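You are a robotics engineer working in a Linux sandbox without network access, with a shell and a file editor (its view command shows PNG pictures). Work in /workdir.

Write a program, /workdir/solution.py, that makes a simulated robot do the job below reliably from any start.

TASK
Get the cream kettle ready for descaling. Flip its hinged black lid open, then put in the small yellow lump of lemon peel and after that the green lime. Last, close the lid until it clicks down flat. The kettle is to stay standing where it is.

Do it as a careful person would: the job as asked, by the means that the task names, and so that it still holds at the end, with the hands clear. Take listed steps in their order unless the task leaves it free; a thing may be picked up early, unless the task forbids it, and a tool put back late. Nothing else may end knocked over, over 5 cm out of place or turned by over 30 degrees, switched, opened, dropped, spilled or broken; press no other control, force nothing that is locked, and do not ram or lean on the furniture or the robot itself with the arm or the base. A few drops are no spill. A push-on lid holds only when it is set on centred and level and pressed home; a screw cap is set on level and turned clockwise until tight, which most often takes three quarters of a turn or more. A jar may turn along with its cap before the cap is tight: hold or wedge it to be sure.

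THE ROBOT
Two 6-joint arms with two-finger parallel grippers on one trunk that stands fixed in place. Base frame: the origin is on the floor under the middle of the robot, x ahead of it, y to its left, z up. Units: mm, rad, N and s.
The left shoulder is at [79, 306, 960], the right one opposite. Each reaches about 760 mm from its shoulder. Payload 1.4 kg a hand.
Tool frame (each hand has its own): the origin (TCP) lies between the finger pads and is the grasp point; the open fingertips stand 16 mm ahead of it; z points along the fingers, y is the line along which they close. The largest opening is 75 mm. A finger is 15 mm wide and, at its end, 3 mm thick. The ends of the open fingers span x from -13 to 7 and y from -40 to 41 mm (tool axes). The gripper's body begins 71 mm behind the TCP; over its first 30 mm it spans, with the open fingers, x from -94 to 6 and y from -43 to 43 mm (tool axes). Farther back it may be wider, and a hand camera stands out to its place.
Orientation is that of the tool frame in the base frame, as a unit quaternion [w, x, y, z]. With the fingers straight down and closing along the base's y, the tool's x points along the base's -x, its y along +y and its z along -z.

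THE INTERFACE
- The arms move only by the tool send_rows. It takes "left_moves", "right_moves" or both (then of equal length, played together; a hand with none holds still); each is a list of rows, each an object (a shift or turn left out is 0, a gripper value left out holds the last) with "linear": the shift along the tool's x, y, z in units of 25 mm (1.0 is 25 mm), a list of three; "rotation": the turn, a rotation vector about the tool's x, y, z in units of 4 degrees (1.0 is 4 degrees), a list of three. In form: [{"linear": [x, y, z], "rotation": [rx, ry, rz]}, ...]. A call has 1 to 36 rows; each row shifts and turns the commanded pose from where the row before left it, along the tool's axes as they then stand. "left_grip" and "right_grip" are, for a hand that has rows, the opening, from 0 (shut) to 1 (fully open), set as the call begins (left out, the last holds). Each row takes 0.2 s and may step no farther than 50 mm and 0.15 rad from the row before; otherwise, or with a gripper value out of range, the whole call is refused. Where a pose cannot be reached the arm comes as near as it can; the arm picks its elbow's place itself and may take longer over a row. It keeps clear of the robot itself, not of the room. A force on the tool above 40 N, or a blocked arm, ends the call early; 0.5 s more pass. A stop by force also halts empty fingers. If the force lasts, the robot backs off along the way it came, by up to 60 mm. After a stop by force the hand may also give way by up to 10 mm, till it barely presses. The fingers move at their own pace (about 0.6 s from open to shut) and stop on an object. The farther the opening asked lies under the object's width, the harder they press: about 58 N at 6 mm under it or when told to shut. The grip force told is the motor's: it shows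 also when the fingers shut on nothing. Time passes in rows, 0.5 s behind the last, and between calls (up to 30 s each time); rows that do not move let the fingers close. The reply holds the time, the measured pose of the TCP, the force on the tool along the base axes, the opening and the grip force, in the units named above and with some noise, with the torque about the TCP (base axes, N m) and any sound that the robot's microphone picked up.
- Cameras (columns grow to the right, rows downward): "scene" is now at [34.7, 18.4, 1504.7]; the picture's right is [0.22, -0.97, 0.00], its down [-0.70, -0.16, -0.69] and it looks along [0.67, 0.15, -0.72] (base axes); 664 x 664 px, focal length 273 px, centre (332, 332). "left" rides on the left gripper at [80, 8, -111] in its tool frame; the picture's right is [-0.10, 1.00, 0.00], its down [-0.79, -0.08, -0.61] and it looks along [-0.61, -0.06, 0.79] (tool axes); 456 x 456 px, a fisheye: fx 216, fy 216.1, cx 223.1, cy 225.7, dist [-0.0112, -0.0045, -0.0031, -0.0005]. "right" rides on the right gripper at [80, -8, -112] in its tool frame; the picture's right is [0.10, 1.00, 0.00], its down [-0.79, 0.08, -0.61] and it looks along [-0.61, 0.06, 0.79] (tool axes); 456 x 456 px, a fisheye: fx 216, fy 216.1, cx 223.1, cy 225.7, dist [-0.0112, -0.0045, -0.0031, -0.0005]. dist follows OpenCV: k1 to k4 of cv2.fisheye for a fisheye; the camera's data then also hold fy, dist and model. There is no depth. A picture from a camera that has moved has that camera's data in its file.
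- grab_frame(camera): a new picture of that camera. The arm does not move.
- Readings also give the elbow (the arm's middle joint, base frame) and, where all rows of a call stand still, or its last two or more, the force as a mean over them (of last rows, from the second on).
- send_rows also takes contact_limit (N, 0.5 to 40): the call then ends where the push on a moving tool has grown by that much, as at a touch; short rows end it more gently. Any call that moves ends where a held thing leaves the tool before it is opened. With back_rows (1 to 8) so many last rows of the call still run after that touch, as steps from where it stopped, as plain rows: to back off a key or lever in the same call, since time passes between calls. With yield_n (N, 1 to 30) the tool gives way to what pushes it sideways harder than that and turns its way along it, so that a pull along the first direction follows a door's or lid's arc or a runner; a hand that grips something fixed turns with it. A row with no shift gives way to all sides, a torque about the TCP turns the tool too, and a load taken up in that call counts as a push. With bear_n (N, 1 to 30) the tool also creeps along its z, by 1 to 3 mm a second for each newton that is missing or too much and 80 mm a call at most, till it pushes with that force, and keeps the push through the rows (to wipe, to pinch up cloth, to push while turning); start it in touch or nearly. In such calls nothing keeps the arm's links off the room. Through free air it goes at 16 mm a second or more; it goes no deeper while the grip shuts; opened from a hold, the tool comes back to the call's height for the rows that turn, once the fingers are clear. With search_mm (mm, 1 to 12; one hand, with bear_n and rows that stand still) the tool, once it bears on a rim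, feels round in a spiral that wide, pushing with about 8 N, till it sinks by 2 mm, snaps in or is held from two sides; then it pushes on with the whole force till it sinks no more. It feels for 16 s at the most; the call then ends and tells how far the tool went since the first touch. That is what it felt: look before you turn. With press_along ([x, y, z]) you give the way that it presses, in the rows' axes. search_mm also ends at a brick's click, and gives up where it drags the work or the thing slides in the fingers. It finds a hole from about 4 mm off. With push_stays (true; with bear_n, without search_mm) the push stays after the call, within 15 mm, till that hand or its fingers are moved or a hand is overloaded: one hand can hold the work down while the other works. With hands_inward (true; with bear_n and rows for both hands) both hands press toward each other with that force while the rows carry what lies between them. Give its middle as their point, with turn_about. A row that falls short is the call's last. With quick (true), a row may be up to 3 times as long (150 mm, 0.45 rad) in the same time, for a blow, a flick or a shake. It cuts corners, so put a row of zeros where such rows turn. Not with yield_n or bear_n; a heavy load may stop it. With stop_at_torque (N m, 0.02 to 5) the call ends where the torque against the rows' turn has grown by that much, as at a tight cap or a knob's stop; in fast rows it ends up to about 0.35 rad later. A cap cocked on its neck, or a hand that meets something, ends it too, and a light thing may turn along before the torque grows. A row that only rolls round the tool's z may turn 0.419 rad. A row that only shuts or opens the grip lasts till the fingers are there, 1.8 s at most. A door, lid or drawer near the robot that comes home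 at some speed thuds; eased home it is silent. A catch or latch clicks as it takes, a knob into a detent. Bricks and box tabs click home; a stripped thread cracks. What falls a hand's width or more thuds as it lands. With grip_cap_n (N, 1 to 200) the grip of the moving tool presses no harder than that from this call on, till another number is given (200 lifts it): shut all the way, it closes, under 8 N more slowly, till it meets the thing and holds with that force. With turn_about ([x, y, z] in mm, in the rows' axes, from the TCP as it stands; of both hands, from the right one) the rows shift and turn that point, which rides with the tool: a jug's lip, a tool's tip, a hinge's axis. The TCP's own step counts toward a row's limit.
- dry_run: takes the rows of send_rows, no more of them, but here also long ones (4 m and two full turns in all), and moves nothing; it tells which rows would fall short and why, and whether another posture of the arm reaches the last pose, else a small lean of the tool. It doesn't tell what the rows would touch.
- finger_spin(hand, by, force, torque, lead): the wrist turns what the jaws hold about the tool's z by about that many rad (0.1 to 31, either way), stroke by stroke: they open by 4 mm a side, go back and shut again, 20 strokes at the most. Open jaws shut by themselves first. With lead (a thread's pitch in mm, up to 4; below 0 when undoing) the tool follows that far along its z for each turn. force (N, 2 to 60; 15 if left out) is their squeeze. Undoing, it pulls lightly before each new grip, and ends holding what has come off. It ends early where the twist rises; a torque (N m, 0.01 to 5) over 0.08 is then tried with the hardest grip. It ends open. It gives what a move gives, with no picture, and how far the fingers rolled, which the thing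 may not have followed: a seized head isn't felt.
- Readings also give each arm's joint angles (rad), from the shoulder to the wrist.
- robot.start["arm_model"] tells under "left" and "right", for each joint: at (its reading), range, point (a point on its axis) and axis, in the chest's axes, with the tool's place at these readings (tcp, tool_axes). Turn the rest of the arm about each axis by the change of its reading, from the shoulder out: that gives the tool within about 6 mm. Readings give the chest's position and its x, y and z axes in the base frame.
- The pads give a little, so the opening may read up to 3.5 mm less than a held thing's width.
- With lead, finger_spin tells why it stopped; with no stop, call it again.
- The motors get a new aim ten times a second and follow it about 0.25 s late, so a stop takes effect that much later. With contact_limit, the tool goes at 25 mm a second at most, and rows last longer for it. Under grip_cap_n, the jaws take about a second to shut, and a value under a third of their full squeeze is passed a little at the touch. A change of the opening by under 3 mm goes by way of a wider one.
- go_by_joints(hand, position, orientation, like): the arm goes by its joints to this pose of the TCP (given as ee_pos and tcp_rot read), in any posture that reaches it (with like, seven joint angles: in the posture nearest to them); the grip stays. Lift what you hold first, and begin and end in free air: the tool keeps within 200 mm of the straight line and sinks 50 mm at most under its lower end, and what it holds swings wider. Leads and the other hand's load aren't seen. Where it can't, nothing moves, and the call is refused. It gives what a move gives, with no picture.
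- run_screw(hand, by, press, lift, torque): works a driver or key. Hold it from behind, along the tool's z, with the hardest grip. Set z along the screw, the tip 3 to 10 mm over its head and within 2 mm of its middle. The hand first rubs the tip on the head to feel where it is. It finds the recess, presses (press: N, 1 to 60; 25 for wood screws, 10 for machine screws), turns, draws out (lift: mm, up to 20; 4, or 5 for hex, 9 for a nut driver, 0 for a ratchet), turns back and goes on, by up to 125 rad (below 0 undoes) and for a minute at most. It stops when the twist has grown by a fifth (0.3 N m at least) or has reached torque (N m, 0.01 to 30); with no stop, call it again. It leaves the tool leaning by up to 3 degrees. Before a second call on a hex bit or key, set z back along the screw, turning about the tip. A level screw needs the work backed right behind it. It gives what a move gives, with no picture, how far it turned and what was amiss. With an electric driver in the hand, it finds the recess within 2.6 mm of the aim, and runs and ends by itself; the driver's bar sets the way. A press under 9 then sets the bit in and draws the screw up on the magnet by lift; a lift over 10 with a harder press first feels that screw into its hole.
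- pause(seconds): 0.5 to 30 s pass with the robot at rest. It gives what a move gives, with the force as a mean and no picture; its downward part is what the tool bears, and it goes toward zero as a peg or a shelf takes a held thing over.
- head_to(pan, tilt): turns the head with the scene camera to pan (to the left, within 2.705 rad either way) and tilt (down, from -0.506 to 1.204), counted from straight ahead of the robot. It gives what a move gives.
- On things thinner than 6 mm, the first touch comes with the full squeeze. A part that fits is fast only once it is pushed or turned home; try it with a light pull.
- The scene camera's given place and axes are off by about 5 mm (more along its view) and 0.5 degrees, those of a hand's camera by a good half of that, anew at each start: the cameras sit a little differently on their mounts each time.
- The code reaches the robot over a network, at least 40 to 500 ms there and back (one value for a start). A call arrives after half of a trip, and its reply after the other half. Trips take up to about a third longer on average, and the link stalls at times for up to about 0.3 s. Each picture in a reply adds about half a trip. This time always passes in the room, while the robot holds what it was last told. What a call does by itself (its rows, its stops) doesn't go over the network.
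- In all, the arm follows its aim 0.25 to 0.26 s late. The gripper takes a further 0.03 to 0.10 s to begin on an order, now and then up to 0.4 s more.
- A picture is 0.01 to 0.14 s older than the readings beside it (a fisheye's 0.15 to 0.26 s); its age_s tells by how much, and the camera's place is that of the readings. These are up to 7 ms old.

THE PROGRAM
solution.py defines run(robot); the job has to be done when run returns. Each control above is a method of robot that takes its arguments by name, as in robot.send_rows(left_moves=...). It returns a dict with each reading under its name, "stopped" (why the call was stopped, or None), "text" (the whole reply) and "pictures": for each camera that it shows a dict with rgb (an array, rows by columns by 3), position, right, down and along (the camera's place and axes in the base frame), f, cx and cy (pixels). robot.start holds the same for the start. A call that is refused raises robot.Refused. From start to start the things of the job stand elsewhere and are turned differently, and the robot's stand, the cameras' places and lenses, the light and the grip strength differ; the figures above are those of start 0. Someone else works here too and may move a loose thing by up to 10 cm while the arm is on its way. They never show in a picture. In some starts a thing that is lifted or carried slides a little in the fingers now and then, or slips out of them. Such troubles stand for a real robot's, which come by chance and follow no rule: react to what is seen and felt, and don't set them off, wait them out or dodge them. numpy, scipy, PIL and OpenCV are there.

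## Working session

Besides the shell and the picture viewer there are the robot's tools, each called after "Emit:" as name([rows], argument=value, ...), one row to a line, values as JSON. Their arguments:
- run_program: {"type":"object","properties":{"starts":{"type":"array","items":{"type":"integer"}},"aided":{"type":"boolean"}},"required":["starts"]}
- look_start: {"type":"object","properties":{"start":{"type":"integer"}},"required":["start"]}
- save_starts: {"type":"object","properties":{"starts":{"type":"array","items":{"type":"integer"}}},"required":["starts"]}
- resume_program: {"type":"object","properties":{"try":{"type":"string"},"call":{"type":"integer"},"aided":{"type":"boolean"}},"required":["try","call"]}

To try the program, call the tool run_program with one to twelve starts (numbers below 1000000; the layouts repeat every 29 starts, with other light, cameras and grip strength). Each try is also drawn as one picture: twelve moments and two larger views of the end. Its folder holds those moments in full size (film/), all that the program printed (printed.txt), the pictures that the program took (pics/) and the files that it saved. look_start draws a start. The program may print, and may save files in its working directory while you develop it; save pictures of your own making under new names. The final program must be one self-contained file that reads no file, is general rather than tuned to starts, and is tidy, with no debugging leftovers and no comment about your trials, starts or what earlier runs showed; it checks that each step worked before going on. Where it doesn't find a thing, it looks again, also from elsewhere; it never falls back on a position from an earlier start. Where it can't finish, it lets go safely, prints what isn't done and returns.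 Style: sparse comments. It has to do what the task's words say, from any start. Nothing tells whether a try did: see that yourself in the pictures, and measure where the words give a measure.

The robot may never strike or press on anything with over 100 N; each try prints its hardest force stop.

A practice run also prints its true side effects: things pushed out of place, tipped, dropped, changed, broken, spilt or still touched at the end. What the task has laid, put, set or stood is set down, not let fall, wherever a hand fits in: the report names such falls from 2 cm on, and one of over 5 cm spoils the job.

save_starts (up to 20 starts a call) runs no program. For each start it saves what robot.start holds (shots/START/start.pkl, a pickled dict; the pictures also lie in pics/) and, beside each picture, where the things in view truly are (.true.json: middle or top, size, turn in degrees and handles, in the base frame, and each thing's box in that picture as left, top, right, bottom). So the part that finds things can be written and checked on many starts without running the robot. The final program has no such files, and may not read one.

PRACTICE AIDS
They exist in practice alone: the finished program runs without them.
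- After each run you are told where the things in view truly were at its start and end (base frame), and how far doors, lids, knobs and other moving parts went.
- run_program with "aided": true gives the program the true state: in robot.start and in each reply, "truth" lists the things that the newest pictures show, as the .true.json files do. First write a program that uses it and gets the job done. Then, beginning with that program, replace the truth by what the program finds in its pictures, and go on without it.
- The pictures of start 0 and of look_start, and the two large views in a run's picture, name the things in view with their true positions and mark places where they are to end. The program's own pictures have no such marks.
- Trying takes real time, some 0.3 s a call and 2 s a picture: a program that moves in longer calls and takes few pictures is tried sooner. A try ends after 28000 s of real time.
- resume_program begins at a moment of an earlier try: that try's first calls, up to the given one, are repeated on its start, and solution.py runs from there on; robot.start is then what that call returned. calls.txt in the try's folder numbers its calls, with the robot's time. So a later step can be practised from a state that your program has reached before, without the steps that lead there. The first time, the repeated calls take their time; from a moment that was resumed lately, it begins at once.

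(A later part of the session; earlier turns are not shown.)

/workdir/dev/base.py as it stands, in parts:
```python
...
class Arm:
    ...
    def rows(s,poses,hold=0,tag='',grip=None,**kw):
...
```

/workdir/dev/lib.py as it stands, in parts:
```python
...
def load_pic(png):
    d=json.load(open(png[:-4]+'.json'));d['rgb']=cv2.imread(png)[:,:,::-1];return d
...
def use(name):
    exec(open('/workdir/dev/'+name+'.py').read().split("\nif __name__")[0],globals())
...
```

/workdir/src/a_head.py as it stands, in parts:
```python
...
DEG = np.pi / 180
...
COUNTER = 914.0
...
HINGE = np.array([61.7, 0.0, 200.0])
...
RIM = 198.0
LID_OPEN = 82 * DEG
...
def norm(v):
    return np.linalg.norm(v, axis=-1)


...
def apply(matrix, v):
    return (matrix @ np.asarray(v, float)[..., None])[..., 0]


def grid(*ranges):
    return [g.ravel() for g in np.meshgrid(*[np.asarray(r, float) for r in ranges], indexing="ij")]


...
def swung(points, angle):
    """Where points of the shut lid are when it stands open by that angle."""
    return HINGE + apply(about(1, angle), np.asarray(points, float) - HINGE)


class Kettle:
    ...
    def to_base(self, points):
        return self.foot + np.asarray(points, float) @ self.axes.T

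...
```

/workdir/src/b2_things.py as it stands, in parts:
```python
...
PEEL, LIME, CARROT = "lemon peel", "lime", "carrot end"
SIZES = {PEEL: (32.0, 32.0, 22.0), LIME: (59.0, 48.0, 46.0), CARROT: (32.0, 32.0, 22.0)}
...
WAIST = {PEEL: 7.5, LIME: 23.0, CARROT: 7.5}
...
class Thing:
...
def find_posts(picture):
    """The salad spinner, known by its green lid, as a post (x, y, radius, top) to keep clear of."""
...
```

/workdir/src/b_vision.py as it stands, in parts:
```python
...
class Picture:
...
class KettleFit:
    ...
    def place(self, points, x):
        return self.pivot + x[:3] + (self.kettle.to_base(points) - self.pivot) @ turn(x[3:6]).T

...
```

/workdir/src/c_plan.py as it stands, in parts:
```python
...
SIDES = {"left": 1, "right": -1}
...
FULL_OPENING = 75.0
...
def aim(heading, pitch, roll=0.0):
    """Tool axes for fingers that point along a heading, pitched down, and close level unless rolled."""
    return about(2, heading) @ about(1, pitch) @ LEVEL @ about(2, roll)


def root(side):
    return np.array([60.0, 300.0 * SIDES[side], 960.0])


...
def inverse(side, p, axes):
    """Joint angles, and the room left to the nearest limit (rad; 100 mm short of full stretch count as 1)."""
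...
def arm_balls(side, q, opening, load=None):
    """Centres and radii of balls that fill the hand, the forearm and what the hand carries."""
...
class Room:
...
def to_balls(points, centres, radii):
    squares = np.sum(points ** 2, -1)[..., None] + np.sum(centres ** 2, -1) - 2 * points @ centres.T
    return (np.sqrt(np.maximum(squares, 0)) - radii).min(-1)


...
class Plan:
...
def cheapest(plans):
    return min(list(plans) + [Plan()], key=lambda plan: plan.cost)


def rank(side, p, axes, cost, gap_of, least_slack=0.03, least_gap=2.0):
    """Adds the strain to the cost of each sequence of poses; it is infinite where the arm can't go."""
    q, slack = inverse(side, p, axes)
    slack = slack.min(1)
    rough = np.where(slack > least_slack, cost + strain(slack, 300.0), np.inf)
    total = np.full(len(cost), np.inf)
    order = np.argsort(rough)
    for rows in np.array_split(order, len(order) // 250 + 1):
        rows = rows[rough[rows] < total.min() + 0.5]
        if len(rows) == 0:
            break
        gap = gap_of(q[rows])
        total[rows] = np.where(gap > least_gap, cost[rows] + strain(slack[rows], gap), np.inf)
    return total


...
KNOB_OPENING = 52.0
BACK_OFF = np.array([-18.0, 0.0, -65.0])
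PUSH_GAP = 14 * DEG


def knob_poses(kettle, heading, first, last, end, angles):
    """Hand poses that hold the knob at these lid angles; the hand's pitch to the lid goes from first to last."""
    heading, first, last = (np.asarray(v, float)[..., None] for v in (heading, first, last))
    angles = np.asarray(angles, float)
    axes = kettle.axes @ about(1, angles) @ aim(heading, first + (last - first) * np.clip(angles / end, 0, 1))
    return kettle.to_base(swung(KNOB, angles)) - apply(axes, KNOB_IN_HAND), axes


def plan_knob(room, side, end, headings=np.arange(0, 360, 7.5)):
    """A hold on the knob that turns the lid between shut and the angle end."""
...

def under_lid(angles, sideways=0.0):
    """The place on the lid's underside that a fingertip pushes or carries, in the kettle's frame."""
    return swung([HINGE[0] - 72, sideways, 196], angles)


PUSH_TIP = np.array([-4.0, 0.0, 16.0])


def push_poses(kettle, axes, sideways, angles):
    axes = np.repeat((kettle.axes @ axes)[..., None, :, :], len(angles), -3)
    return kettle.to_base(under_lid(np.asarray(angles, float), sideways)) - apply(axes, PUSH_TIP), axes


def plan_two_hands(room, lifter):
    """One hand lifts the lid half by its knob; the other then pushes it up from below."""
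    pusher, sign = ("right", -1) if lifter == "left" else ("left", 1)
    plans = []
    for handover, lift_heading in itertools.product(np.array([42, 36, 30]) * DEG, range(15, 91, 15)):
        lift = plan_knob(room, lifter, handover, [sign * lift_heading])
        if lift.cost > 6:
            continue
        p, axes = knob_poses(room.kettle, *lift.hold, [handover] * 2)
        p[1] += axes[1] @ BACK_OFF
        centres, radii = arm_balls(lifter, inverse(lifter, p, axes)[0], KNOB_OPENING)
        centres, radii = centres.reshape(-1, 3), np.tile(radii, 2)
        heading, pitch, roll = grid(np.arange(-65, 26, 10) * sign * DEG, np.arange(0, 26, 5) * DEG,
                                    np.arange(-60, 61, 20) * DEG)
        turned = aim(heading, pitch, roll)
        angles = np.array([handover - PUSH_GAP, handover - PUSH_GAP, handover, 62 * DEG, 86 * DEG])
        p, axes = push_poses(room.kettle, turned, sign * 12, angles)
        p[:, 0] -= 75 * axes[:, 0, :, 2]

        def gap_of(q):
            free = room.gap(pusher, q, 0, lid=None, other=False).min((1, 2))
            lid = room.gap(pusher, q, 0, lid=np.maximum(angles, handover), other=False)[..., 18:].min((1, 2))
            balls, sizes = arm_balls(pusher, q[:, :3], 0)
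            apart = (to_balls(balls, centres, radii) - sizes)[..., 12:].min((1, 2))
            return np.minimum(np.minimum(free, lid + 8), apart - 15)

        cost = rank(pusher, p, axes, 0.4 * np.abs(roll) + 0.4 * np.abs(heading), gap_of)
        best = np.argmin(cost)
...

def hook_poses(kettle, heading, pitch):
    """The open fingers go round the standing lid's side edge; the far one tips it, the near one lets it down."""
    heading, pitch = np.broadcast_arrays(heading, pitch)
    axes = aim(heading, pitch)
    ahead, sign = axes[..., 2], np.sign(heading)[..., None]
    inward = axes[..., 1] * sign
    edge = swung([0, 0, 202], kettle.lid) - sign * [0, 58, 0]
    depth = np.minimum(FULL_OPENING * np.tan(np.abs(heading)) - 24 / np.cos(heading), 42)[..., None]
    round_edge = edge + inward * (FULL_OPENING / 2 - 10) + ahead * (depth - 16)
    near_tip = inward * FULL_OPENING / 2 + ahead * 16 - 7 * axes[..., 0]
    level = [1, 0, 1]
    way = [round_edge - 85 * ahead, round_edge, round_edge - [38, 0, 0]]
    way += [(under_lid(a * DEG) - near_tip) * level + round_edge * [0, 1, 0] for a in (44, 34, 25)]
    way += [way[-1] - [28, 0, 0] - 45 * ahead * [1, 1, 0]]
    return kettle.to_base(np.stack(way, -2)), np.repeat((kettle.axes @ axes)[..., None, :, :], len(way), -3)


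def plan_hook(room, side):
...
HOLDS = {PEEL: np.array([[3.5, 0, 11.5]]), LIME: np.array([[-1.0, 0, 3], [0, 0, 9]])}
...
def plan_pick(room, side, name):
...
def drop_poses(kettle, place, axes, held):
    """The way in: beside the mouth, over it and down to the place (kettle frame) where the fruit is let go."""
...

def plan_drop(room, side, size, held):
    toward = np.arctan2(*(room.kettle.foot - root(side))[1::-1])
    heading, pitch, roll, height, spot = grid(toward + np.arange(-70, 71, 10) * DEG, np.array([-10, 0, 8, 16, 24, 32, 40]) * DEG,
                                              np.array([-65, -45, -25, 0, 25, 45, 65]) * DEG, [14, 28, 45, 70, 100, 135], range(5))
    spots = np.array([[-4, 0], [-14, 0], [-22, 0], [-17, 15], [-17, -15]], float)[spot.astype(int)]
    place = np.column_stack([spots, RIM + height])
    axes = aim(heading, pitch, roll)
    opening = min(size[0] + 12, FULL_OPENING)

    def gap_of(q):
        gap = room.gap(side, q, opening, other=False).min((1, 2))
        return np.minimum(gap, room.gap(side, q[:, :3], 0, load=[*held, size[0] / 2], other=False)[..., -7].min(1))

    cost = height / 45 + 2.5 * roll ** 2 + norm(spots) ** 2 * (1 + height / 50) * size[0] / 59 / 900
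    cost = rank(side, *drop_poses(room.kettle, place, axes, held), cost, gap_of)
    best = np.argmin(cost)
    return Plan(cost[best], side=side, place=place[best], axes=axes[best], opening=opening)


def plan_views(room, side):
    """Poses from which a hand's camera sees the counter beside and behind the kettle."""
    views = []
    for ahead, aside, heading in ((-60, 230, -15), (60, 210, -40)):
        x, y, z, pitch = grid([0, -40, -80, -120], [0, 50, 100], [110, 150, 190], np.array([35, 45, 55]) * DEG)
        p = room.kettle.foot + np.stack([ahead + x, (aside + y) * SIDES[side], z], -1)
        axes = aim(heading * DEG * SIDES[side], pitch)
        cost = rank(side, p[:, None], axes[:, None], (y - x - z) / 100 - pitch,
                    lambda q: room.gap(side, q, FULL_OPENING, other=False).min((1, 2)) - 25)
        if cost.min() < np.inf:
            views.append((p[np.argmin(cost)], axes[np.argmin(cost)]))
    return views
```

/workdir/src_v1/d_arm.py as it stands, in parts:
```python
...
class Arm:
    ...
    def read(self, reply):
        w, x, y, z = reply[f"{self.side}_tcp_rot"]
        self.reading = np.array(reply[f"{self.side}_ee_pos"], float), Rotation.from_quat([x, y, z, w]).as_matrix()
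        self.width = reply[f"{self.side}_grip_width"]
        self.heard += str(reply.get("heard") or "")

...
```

```bash
cd /workdir; cat > dev/t_plan.py <<'EOF'
exec(open('/workdir/dev/lib.py').read())
from multiprocessing import Pool
def room_of(i):
    T={t['name']:t for t in json.load(open(f'/workdir/shots/{i}/pics/000_scene.true.json'))['things']}
    k=T['kettle'];y=k['yaw']*DEG
    r=Room();r.kettle=Kettle(np.array(k['centre'])-[31*np.cos(y),31*np.sin(y),98],y)
    r.things={n:Thing(n,[*t['centre'][:2],COUNTER+WAIST[n]],t['yaw']*DEG) for n,t in T.items() if n in SIZES}
    r.posts=find_posts(Picture(load_pic(f'/workdir/shots/{i}/pics/000_scene.png')))
    return r
def ang(R): 
    M=R;h=np.arctan2(M[1,2],M[0,2]);p=-np.arcsin(M[2,2]);L=aim(h,p).T@R
    return ','.join(map(str,np.round(np.degrees([h,p,np.arctan2(L[1,0],L[0,0])])).astype(int).tolist()))
def xy(p):return f'{p[0]:.0f},{p[1]:.0f}'
def one(i):
    r=room_of(i);t0=time.time();s=f'{i} K {xy(r.kettle.foot)} y{r.kettle.yaw/DEG:.0f} '
    a=cheapest(plan_knob(r,sd,LID_OPEN) for sd in SIDES)
    s+=f'knob {a.cost:.1f} '+(f'{a.side[0]} {np.round(np.array(a.hold[:3])/DEG).astype(int)}' if a.cost<99 else '')
    if a.cost>1.5:
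        b=cheapest(plan_two_hands(r,sd) for sd in SIDES)
        s+=f' two {b.cost:.1f} '+(f'{b.lift.side[0]} {np.round(np.array(b.lift.hold)/DEG).astype(int)} {ang(b.axes)}' if b.cost<99 else '')
    r.kettle.lid=LID_OPEN
    if a.cost>1.5:
        b=cheapest(plan_hook(r,sd) for sd in SIDES);s+=f' hook {b.cost:.1f} '+(f'{b.side[0]} {np.array(b.hook)/DEG}' if b.cost<99 else '')
    for n,sd in((PEEL,'left'),(LIME,'right')):
        b=plan_pick(r,sd,n);s+=f' | {xy(r.things[n].centre)} {b.cost:.1f} '+(f'{ang(b.axes)} {b.opening:.0f}' if b.cost<99 else '')
        b=plan_drop(r,sd,SIZES[n],HOLDS[n][0]);s+=f' drop {b.cost:.1f} '+(f'{ang(b.axes)} h{b.place[2]-RIM:.0f}' if b.cost<99 else '')
    return s+f' {time.time()-t0:.0f}s'
if __name__=='__main__':
    print('\n'.join(Pool(2).map(one,list(map(int,sys.argv[1:])) or range(29))))
EOF
OMP_NUM_THREADS=1 python3 dev/t_plan.py
```

```text
0 K 540,138 y90 knob 0.0 l [262  30  30] | 687,300 0.8 -20,42,0 52 drop 1.2 11,0,0 h28 | 455,-43 0.1 3,56,0 75 drop 1.3 72,0,0 h28 1s
1 K 552,-86 y81 knob 0.3 l [248  15  15] | 583,133 0.2 -48,50,0 52 drop 1.2 2,0,0 h28 | 660,-266 0.6 -17,46,8 75 drop 1.2 54,8,0 h28 1s
2 K 540,134 y90 knob 0.0 l [270  25  25] | 661,289 0.7 -31,42,0 52 drop 1.2 11,0,0 h28 | 528,-16 0.2 41,46,0 75 drop 1.2 72,0,0 h28 1s
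3 K 414,-58 y-94 knob 0.0 r [98 30 30] | 510,208 0.0 -12,62,0 52 drop 0.9 -55,8,0 h28 | 646,-239 0.2 -14,46,0 75 drop 3.4 4,16,0 h135 2s
4 K 498,2 y5 knob inf  two 3.0 l [-75  10   0  42] 5,5,60 hook 0.8 l [-50.  13.] | 530,138 0.3 -64,46,0 52 drop 0.9 -24,8,0 h28 | 609,-224 0.1 18,56,0 75 drop 1.2 25,8,0 h28 4s
5 K 457,-118 y-4 knob inf  two 2.8 r [60 10  0 42] -5,5,-60 hook 0.8 r [50. 13.] | 579,57 0.1 -25,50,0 52 drop 0.9 -56,8,0 h28 | 553,-383 0.0 -10,62,0 75 drop 1.2 5,8,0 h28 5s
6 K 449,51 y57 knob 0.1 l [292  25  25] | 567,307 0.0 1,62,0 52 drop 0.9 -3,16,0 h28 | 680,-194 0.9 20,42,-8 75 drop 1.2 52,8,0 h28 1s
7 K 580,-44 y-136 knob 0.3 l [98 15 15] | 677,252 0.3 -4,46,0 52 drop 1.0 -64,0,0 h28 | 678,-276 0.7 -18,42,15 75 drop 5.1 -14,-10,0 h135 2s
8 K 623,56 y-150 knob 0.3 l [112  15  15] | 546,286 0.0 -2,62,0 52 drop 1.6 -63,0,0 h28 | 689,-277 0.9 2,42,0 75 drop 6.9 32,-10,0 h135 2s
9 K 447,95 y117 knob 0.1 l [255  25  25] | 549,301 0.0 0,62,0 52 drop 3.2 2,16,0 h135 | 554,-195 0.3 57,56,-8 75 drop 1.3 86,8,0 h28 2s
10 K 582,-42 y167 knob 0.3 r [248  15  15] | 610,156 0.1 -25,50,0 52 drop 3.6 -33,0,0 h135 | 756,-221 4.6 16,30,-25 75 drop 4.0 56,0,0 h135 2s
11 K 623,63 y154 knob 0.9 r [240  10  10] | 573,249 0.1 -26,56,0 52 drop 3.6 -23,0,0 h135 | 650,-202 0.2 19,46,0 75 drop 3.2 73,-10,0 h28 2s
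12 K 509,-40 y-79 knob 0.0 r [90 25 25] | 460,103 0.1 -36,50,0 52 drop 0.9 -47,8,0 h28 | 558,-239 0.6 67,46,-8 75 drop 2.1 -10,8,0 h28 1s
13 K 549,49 y-170 knob 0.1 l [112  20  20] | 589,190 0.3 -57,46,0 52 drop 3.3 -47,0,0 h135 | 446,-148 0.0 11,62,0 75 drop 4.9 66,-10,0 h135 3s
14 K 433,82 y-86 knob 0.1 r [105  25  25] | 378,228 0.1 -33,50,0 52 drop 0.9 -50,8,0 h28 | 530,-216 0.0 10,62,0 75 drop 4.0 26,0,0 h135 2s
15 K 622,-76 y-149 knob 1.2 l [112  10  10] | 629,256 0.1 -4,50,0 52 drop 1.8 -64,-10,0 h45 | 754,-339 4.3 7,30,-25 75 drop 6.2 -18,-10,-25 h135 2s
16 K 461,-14 y-7 knob inf  two 2.5 r [75 15  5 42] -5,5,-60 hook 0.8 r [50. 13.] | 485,130 0.2 -67,50,0 52 drop 0.9 -28,8,0 h28 | 569,-155 0.3 6,62,15 75 drop 1.2 25,8,0 h28 6s
17 K 507,-153 y161 knob 0.1 r [255  25  25] | 583,158 0.0 -15,56,0 52 drop 3.9 -45,0,0 h135 | 503,-325 0.2 -23,70,15 75 drop 4.0 58,8,0 h135 3s
18 K 602,168 y-150 knob 0.1 l [112  20  20] | 786,255 inf  drop 2.4 -54,-10,0 h28 | 786,-132 inf  drop inf  1s
19 K 509,-4 y163 knob 0.1 r [255  25  25] | 427,230 0.0 -11,62,0 52 drop 3.4 -64,0,0 h135 | 612,-195 0.3 41,50,-8 75 drop 3.5 63,8,0 h135 3s
20 K 491,-13 y114 knob 0.2 l [248  20  20] | 476,255 0.0 -6,62,0 52 drop 3.3 -6,0,0 h135 | 659,-301 0.5 20,46,-8 75 drop 1.4 74,16,0 h28 2s
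21 K 441,53 y-26 knob 0.4 r [82 15 15] | 654,176 0.2 -12,46,0 52 drop 0.9 -23,8,0 h28 | 657,-236 0.2 -4,46,0 75 drop 1.3 13,16,0 h28 1s
22 K 596,-80 y-2 knob inf  two inf  hook 1.0 r [50.  3.] | 598,137 0.1 -17,56,0 52 drop 0.9 -35,8,0 h28 | 724,-229 2.2 6,36,8 75 drop 1.2 22,8,0 h28 1s
23 K 572,78 y-88 knob 0.5 r [112  15  15] | 610,190 1.8 -56,39,0 52 drop 0.9 -33,8,0 h28 | 754,-273 4.2 2,30,-25 75 drop 3.0 -14,-10,0 h45 1s
24 K 468,-14 y3 knob inf  two 2.8 l [-60  10   0  42] 5,5,60 hook 0.8 l [-50.  13.] | 682,334 0.5 3,46,0 52 drop 0.9 -48,8,0 h28 | 607,-150 0.2 5,50,8 75 drop 1.2 25,8,0 h28 5s
25 K 492,-59 y126 knob 0.0 r [292  25  25] | 691,54 4.6 -21,36,8 52 drop 3.4 -10,0,0 h135 | 538,-390 0.1 19,62,-8 75 drop 1.6 59,8,0 h28 2s
26 K 444,84 y-89 knob 0.1 r [105  20  20] | 657,282 0.2 -2,50,0 52 drop 0.9 -39,8,0 h28 | 642,-206 0.2 -1,50,0 75 drop 4.0 15,8,0 h135 3s
27 K 553,12 y55 knob 0.1 l [270  20  20] | 728,173 5.3 -21,36,8 52 drop 0.9 0,8,0 h28 | 566,-240 0.0 -3,56,0 75 drop 1.2 32,8,0 h28 1s
28 K 564,-51 y86 knob 0.3 l [248  15  15] | 576,241 0.0 -7,56,0 52 drop 1.3 5,0,0 h28 | 695,-249 0.9 25,39,-15 75 drop 1.2 56,8,0 h28 1s
```

```bash
cd /workdir; python3 - <<'EOF'
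s=open('src/c_plan.py').read()
a=s.index('def plan_drop');b=s.index('def plan_views')
s=s[:a]+'''def plan_drop(room, side, load, width):
    """How to hold the fruit (load: its place in the hand and its radius) as low over the mouth as the hand gets."""
    toward = np.arctan2(*(room.kettle.foot - root(side))[1::-1])
    heading, pitch, roll, spot = grid(toward + np.arange(-78, 79, 6) * DEG, np.array([-10, 0, 8, 16, 24, 32, 40, 48]) * DEG,
                                      np.array([-60, -45, -30, -15, 0, 15, 30, 45, 60]) * DEG, range(5))
    spots = np.array([[-4, 0], [-12, 0], [-20, 0], [-14, 14], [-14, -14]], float)[spot.astype(int)]
    axes = aim(heading, pitch, roll)
    opening = min(width + 11, FULL_OPENING)

    def gap_of(q):
        gap = room.gap(side, q, opening, other=False).min((1, 2))
        return np.minimum(gap, room.gap(side, q[:, :3], 0, load=load, other=False)[..., -7].min(1))

    plan = Plan()
    for height in (14, 24, 36, 50, 70, 90, 110, 122, 135):
        place = np.column_stack([spots, np.full(len(spots), RIM + height)])
        cost = height / 45 + 2.5 * roll ** 2 + norm(spots) ** 2 * (1 + height / 50) * load[3] / 27000
        cost = rank(side, *drop_poses(room.kettle, place, axes, load[:3]), cost, gap_of, limit=plan.cost)
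        best = np.argmin(cost)
        plan = cheapest([plan, Plan(cost[best], side=side, place=place[best], axes=axes[best], opening=opening)])
    return plan


'''+s[b:]
s=s.replace("least_slack=0.03, least_gap=2.0):","least_slack=0.03, least_gap=2.0, limit=np.inf):").replace("rows = rows[rough[rows] < total.min() + 0.5]","rows = rows[rough[rows] < min(total.min(), limit)]")
open('src/c_plan.py','w').write(s)
EOF
cat > dev/t_drop.py <<'EOF'
exec(open('/workdir/dev/lib.py').read());use('t_plan')
def one(i):
    r=room_of(i);r.kettle.lid=LID_OPEN;t0=time.time();s=f'{i} K {xy(r.kettle.foot)} y{r.kettle.yaw/DEG:.0f} '
    for n,sds in((PEEL,('left','right')),(LIME,('right','left'))):
      s+=' | '
      for sd in sds:
        b=plan_drop(r,sd,np.append(HOLDS[n][0],SIZES[n][0]/2),30 if n==PEEL else 50);s+=f' {sd[0]} {b.cost:.1f} '+(f'{ang(b.axes)} h{b.place[2]-RIM:.0f}' if b.cost<99 else '')
    return s+f' {time.time()-t0:.0f}s'
if __name__=='__main__':
    print('\n'.join(Pool(2).map(one,list(map(int,sys.argv[1:])) or range(29))))
EOF
OMP_NUM_THREADS=1 python3 dev/t_drop.py
```

```text
0 K 540,138 y90  |  l 1.1 11,8,0 h24 r 0.9 42,0,0 h36 |  r 1.3 54,0,0 h36 l 1.9 17,0,0 h36 5s
1 K 552,-86 y81  |  l 1.3 -2,0,0 h24 r 0.9 48,8,0 h36 |  r 1.3 42,0,0 h36 l 1.9 4,-10,0 h36 5s
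2 K 540,134 y90  |  l 1.1 11,8,0 h24 r 0.9 42,0,0 h36 |  r 1.3 54,0,0 h36 l 1.9 17,-10,0 h36 5s
3 K 414,-58 y-94  |  l 0.9 -57,8,0 h36 r 2.5 -2,24,-15 h24 |  r 3.4 4,16,0 h135 l 1.3 -57,16,0 h36 12s
4 K 498,2 y5  |  l 0.9 -28,8,0 h36 r 0.9 29,8,0 h36 |  r 1.3 35,16,0 h36 l 1.3 -28,16,0 h36 5s
5 K 457,-118 y-4  |  l 0.9 -40,8,0 h36 r 0.9 7,8,0 h36 |  r 1.3 7,24,0 h36 l 1.3 -40,8,0 h36 5s
6 K 449,51 y57  |  l 1.0 -9,0,0 h36 r 0.9 54,8,0 h36 |  r 1.3 48,16,0 h36 l 1.5 -9,8,0 h36 6s
7 K 580,-44 y-136  |  l 1.0 -70,0,0 h36 r 3.4 -4,0,0 h135 |  r 5.1 -10,0,0 h135 l 1.5 -70,0,0 h36 14s
8 K 623,56 y-150  |  l 1.6 -65,0,0 h24 r 4.3 44,-10,0 h135 |  r 6.9 32,-10,0 h135 l 2.7 -71,-10,0 h36 9s
9 K 447,95 y117  |  l 3.2 2,16,0 h135 r 0.9 76,8,0 h36 |  r 1.3 82,16,0 h36 l 3.9 8,16,0 h135 18s
10 K 582,-42 y167  |  l 3.6 -39,0,0 h135 r 3.0 68,-10,15 h36 |  r 3.8 62,-10,15 h135 l 5.1 -69,-10,0 h135 18s
11 K 623,63 y154  |  l 3.6 -17,0,0 h135 r 1.5 69,-10,0 h36 |  r 2.8 75,-10,0 h36 l 6.1 7,-10,0 h135 12s
12 K 509,-40 y-79  |  l 0.9 -43,8,0 h36 r 1.1 0,8,0 h24 |  r 1.9 -6,-10,0 h36 l 1.3 -43,8,0 h36 6s
13 K 549,49 y-170  |  l 3.3 -51,0,0 h135 r 3.5 54,0,0 h135 |  r 4.4 78,-10,15 h135 l 3.8 -63,0,0 h135 22s
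14 K 433,82 y-86  |  l 0.9 -48,8,0 h36 r 3.2 28,8,0 h135 |  r 3.7 22,0,0 h135 l 1.3 -48,24,0 h36 16s
15 K 622,-76 y-149  |  l 1.5 -64,-10,0 h36 r 3.5 10,0,0 h135 |  r 5.6 -26,-10,0 h135 l 2.3 -70,-10,0 h36 13s
16 K 461,-14 y-7  |  l 0.9 -32,8,0 h36 r 0.9 23,8,0 h36 |  r 1.3 23,16,0 h36 l 1.3 -32,16,0 h36 6s
17 K 507,-153 y161  |  l 3.9 -39,-10,0 h135 r 3.2 54,16,0 h122 |  r 3.8 54,16,0 h135 l 5.2 -75,-10,0 h135 21s
18 K 602,168 y-150  |  l 2.5 -56,8,-15 h24 r inf  |  r inf  l 3.7 -50,0,-15 h135 9s
19 K 509,-4 y163  |  l 3.4 -64,0,0 h135 r 1.9 75,16,15 h36 |  r 3.5 63,8,0 h135 l 4.8 -76,0,0 h135 18s
20 K 491,-13 y114  |  l 3.3 -6,0,0 h135 r 0.9 64,0,0 h36 |  r 1.4 76,16,0 h36 l 4.2 0,0,0 h135 15s
21 K 441,53 y-26  |  l 0.9 -51,8,0 h36 r 0.9 25,0,0 h36 |  r 1.3 13,16,0 h36 l 1.3 -21,24,0 h36 6s
22 K 596,-80 y-2  |  l 0.9 -17,0,0 h36 r 0.9 22,8,0 h36 |  r 1.3 10,0,0 h36 l 1.3 -35,0,0 h36 4s
23 K 572,78 y-88  |  l 0.9 -53,8,0 h36 r 1.4 0,0,0 h24 |  r 2.3 -12,-10,0 h36 l 1.3 -53,8,0 h36 6s
24 K 468,-14 y3  |  l 0.9 -32,8,0 h36 r 0.9 23,8,0 h36 |  r 1.3 23,16,0 h36 l 1.3 -32,16,0 h36 6s
25 K 492,-59 y126  |  l 3.4 -4,0,0 h135 r 1.0 59,8,0 h24 |  r 1.5 59,0,0 h36 l 4.9 2,0,0 h135 15s
26 K 444,84 y-89  |  l 0.9 -53,16,0 h36 r 3.2 27,8,0 h135 |  r 3.9 21,0,0 h135 l 1.3 -53,24,0 h36 14s
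27 K 553,12 y55  |  l 1.0 0,0,0 h36 r 0.9 32,8,0 h36 |  r 1.3 44,0,0 h36 l 1.5 6,8,0 h36 4s
28 K 564,-51 y86  |  l 1.4 1,0,0 h24 r 0.9 50,8,0 h36 |  r 1.3 50,8,0 h36 l 2.2 7,-10,0 h36 6s
```

```bash
cd /workdir; cat > dev/t_two.py <<'EOF'
exec(open('/workdir/dev/lib.py').read());use('t_plan')
r=room_of(int(sys.argv[1]))
for lifter in SIDES:
    pusher, sign = ("right", -1) if lifter == "left" else ("left", 1)
    for ho in (42,36,30,24):
        print(lifter,ho,[(h,round(plan_knob(r,lifter,ho*DEG,[sign*h]).cost,1)) for h in range(15,91,15)])
    heading,pitch,roll=grid(np.arange(-75,46,10)*sign*DEG,np.arange(-15,26,5)*DEG,np.arange(-80,81,20)*DEG)
    angles=np.array([22,22,36,62,86])*DEG
    p,axes=push_poses(r.kettle,aim(heading,pitch,roll),sign*12,angles);p[:,0]-=75*axes[:,0,:,2]
    q,sl=inverse(pusher,p,axes);free=r.gap(pusher,q,0,lid=None,other=False).min((1,2));lid=r.gap(pusher,q,0,lid=np.maximum(angles,36*DEG),other=False)[...,18:].min((1,2))
    ok=(sl.min(1)>.03)&(free>2)&(lid>-6)
    print(pusher,(sl.min(1)>.03).sum(),ok.sum())
    for h in np.unique(heading[ok]):print('  ',round(h/DEG),[(round(a/DEG),round(b/DEG)) for a,b in zip(pitch[ok&(heading==h)],roll[ok&(heading==h)])][:22])
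EOF
python3 dev/t_two.py 22 | sed 's/np.float64//g'
```

```text
left 42 [(15, (inf)), (30, (inf)), (45, (inf)), (60, (inf)), (75, (inf)), (90, (inf))]
left 36 [(15, (inf)), (30, (inf)), (45, (inf)), (60, (inf)), (75, (inf)), (90, (inf))]
left 30 [(15, (inf)), (30, (inf)), (45, (inf)), (60, (inf)), (75, (inf)), (90, (inf))]
left 24 [(15, (inf)), (30, (inf)), (45, (inf)), (60, (inf)), (75, (inf)), (90, (inf))]
right 619 377
   -25 [(0, -40), (0, 20), (5, 20), (5, 40), (5, 80), (10, 40), (10, 60), (10, 80)]
   -15 [(0, -40), (0, 20), (5, -60), (5, -40), (5, 20), (5, 40), (5, 60), (10, 0), (10, 20), (10, 40), (10, 60), (10, 80), (15, 40), (15, 60), (15, 80), (20, 80)]
   -5 [(0, -20), (0, 40), (5, -60), (5, -40), (5, -20), (5, 40), (5, 60), (10, -80), (10, -60), (10, -40), (10, -20), (10, 0), (10, 20), (10, 40), (10, 60), (10, 80), (15, -80), (15, 20), (15, 40), (15, 60), (15, 80), (20, 60)]
   5 [(-5, 40), (0, -20), (0, 0), (0, 40), (0, 60), (0, 80), (5, -80), (5, -60), (5, -40), (5, -20), (5, 0), (5, 40), (5, 60), (5, 80), (10, -80), (10, -60), (10, -40), (10, -20), (10, 0), (10, 20), (10, 40), (10, 60)]
   15 [(-5, -20), (-5, 0), (0, -80), (0, -60), (0, -40), (0, -20), (0, 0), (0, 60), (0, 80), (5, -80), (5, -60), (5, -40), (5, -20), (5, 0), (5, 20), (5, 40), (5, 60), (5, 80), (10, -80), (10, -60), (10, -40), (10, -20)]
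   25 [(-10, 0), (-5, -60), (-5, -40), (-5, -20), (-5, 0), (-5, 20), (-5, 60), (0, -80), (0, -60), (0, -40), (0, -20), (0, 0), (0, 20), (0, 40), (0, 60), (0, 80), (5, -80), (5, -60), (5, -40), (5, -20), (5, 0), (5, 20)]
   35 [(-10, -20), (-10, 0), (-5, -80), (-5, -60), (-5, -40), (-5, -20), (-5, 0), (-5, 20), (-5, 40), (-5, 60), (-5, 80), (0, -80), (0, -60), (0, -40), (0, -20), (0, 0), (0, 20), (0, 40), (0, 60), (0, 80), (5, -80), (5, -60)]
   45 [(-10, -20), (-10, 0), (-10, 20), (-5, -80), (-5, -60), (-5, -40), (-5, -20), (-5, 0), (-5, 20), (-5, 40), (-5, 60), (-5, 80), (0, -80), (0, -60), (0, -40), (0, -20), (0, 0), (0, 20), (0, 40), (0, 60), (0, 80), (5, -80)]
   55 [(-15, 0), (-10, -20), (-10, 0), (-10, 20), (-5, -80), (-5, -60), (-5, -40), (-5, -20), (-5, 0), (-5, 20), (-5, 40), (-5, 60), (-5, 80), (0, -80), (0, -60), (0, -40), (0, -20), (0, 0), (0, 20), (0, 40), (0, 60), (0, 80)]
   65 [(-15, 0), (-10, -20), (-10, 0), (-10, 20), (-5, -80), (-5, -60), (-5, -40), (-5, -20), (-5, 0), (-5, 20), (-5, 40), (-5, 60), (-5, 80), (0, -80), (0, -60), (0, -40), (0, -20), (0, 0), (0, 20), (0, 40), (0, 60), (0, 80)]
   75 [(-10, -20), (-10, 0), (-10, 20), (-5, -80), (-5, -60), (-5, -40), (-5, -20), (-5, 0), (-5, 20), (0, -80), (0, -60), (0, -40), (0, -20), (5, -80), (5, -60), (5, -40), (10, -80)]
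right 42 [(15, (inf)), (30, (inf)), (45, (inf)), (60, (inf)), (75, (inf)), (90, (inf))]
right 36 [(15, (inf)), (30, (inf)), (45, (inf)), (60, (inf)), (75, (inf)), (90, (inf))]
right 30 [(15, (inf)), (30, (inf)), (45, (inf)), (60, (inf)), (75, (inf)), (90, (inf))]
right 24 [(15, (1.1)), (30, (0.9)), (45, (1.0)), (60, (1.5)), (75, (inf)), (90, (inf))]
left 300 140
   -75 [(-5, 60), (-5, 80), (0, 80)]
   -65 [(-15, 0), (-10, 0), (-10, 20), (-5, 20), (-5, 40), (-5, 60), (-5, 80), (0, 40), (0, 60), (0, 80), (5, 80)]
   -55 [(-15, 0), (-10, -20), (-10, 0), (-10, 20), (-5, -80), (-5, -60), (-5, -40), (-5, -20), (-5, 0), (-5, 20), (-5, 40), (-5, 60), (-5, 80), (0, 20), (0, 40), (0, 60), (0, 80), (5, 60), (5, 80), (10, 80)]
   -45 [(-10, -20), (-10, 0), (-10, 20), (-5, -80), (-5, -60), (-5, -40), (-5, -20), (-5, 0), (-5, 20), (-5, 40), (-5, 60), (-5, 80), (0, -80), (0, -60), (0, -40), (0, -20), (0, 0), (0, 20), (0, 40), (0, 60), (0, 80), (5, -80)]
   -35 [(-10, 0), (-10, 20), (-5, -80), (-5, -60), (-5, -40), (-5, -20), (-5, 0), (-5, 20), (-5, 40), (-5, 60), (-5, 80), (0, -80), (0, -60), (0, -40), (0, -20), (0, 0), (0, 20), (0, 40), (0, 60), (0, 80), (5, -80), (5, -60)]
   -25 [(-10, 0), (-5, -60), (-5, -20), (-5, 0), (-5, 20), (-5, 40), (-5, 60), (0, -80), (0, -60), (0, -40), (0, -20), (0, 0), (0, 20), (0, 40), (0, 60), (0, 80), (5, -80), (5, -60), (5, -40), (5, -20), (5, 0), (5, 20)]
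   -15 [(-5, 0), (-5, 20), (0, -80), (0, -60), (0, 0), (0, 20), (0, 40), (0, 60), (0, 80), (5, -80), (5, -60), (5, -40), (5, 80), (10, -80)]
   -5 [(-5, -40), (0, -80), (0, -60), (0, -40), (5, -80), (5, -60), (10, -80)]
   5 [(0, -40)]
```

```bash
cd /workdir; python3 - <<'EOF'
s=open('src/c_plan.py').read()
a=s.index('def under_lid');b=s.index('def hook_poses')
s=s[:a]+'''def under_lid(angles, sideways=0.0):
    """The place on the lid's underside that a fingertip pushes or carries, in the kettle's frame."""
    reach = np.interp(angles, [25 * DEG, 45 * DEG], [86, 72])
    return swung(np.stack(np.broadcast_arrays(HINGE[0] - reach, sideways, 194), -1), angles)


def push_poses(kettle, axes, sideways, angles):
    axes = np.repeat((kettle.axes @ axes)[..., None, :, :], len(angles), -3)
    return kettle.to_base(under_lid(np.asarray(angles, float), sideways)) - apply(axes, PUSH_TIP), axes


def plan_two_hands(room, lifter):
    """One hand lifts the lid half by its knob; the other then pushes it up from below."""
    pusher, sign = ("right", -1) if lifter == "left" else ("left", 1)
    heading, pitch, roll = grid(np.arange(-75, 26, 10) * sign * DEG, np.arange(-5, 26, 5) * DEG, np.arange(-80, 81, 20) * DEG)
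    turned = aim(heading, pitch, roll)
    plan = Plan()
    for handover, lift_heading in itertools.product(np.array([42, 36, 30, 27, 24]) * DEG, range(15, 91, 15)):
        lift = plan_knob(room, lifter, handover, [sign * lift_heading])
        lift.cost += 4 * (42 * DEG - handover)
        if lift.cost >= min(plan.cost, 9):
            continue
        p, axes = knob_poses(room.kettle, *lift.hold, [handover] * 2)
        p[1] += axes[1] @ BACK_OFF
        centres, radii = arm_balls(lifter, inverse(lifter, p, axes)[0], KNOB_OPENING)
        centres, radii = centres.reshape(-1, 3), np.tile(radii, 2)
        entry = max(handover - 14 * DEG, 0.58 * handover)
        angles = np.array([entry, entry, handover - 3 * DEG, 62 * DEG, 86 * DEG])
        p, axes = push_poses(room.kettle, turned, sign * 12, angles)
        p[:, 0] -= 75 * axes[:, 0, :, 2]

        def gap_of(q):
            free = room.gap(pusher, q, 0, lid=None, other=False).min((1, 2))
            lid = room.gap(pusher, q, 0, lid=np.maximum(angles, handover), other=False)
            balls, sizes = arm_balls(pusher, q[:, :3], 0)
            apart = (to_balls(balls, centres, radii) - sizes)[..., 12:].min((1, 2))
            return np.minimum.reduce([free + 3, lid[:, :2].min((1, 2)) + 3, lid[..., 18:].min((1, 2)) + 8, apart - 12])

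        cost = rank(pusher, p, axes, lift.cost + 0.3 * np.abs(roll) + 0.3 * np.abs(heading), gap_of, limit=plan.cost)
        best = np.argmin(cost)
        plan = cheapest([plan, Plan(cost[best], lift=lift, side=pusher, axes=turned[best], sideways=sign * 12, entry=entry)])
    return plan


'''+s[b:]
s=s.replace("PUSH_GAP = 14 * DEG\n","PUSH_TIP = np.array([-4.0, 0.0, 16.0])\n")
open('src/c_plan.py','w').write(s)
EOF
cat > dev/t_two.py <<'EOF'
exec(open('/workdir/dev/lib.py').read());use('t_plan')
def one(a):
    i,n=a;r=room_of(i);rng=np.random.default_rng(n);t=time.time()
    if n:r.kettle=Kettle(r.kettle.foot+rng.normal(size=3)*[6,6,0],r.kettle.yaw+rng.normal()*2*DEG)
    b=cheapest(plan_two_hands(r,sd) for sd in SIDES)
    return f'{i} {xy(r.kettle.foot)} two {b.cost:.1f} '+(f'{b.lift.side[0]} {np.round(np.array(b.lift.hold)/DEG).astype(int)} {ang(b.axes)}' if b.cost<99 else '')+f' {time.time()-t:.0f}s'
print('\n'.join(Pool(2).map(one,[(4,0),(5,0),(16,0),(24,0)]+[(22,n) for n in range(8)])))
EOF
OMP_NUM_THREADS=1 python3 dev/t_two.py
```

```text
4 498,2 two 2.1 l [-75  10   0  42] 15,0,-20 7s
5 457,-118 two 1.8 r [45 10  0 42] -25,-5,20 6s
16 461,-14 two 1.6 r [75 15  5 42] -15,0,20 6s
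24 468,-14 two 1.9 l [-60  10   0  42] 25,-5,-20 7s
22 596,-80 two 5.0 r [45 10  0 27] -15,5,-80 0s
22 598,-75 two 4.9 r [45 10  0 27] -15,5,-80 0s
22 597,-83 two 4.6 r [45 10  0 27] -15,5,-80 1s
22 608,-95 two 6.1 r [45 10  0 24] -15,5,-80 0s
22 592,-81 two 4.8 r [30 10  0 27] -25,5,-80 1s
22 591,-88 two 4.6 r [30 10  0 27] -25,5,-80 1s
22 602,-69 two 5.3 r [45 10  0 24] -15,5,-80 1s
22 596,-78 two 4.8 r [45 10  0 27] -15,5,-80 1s
```

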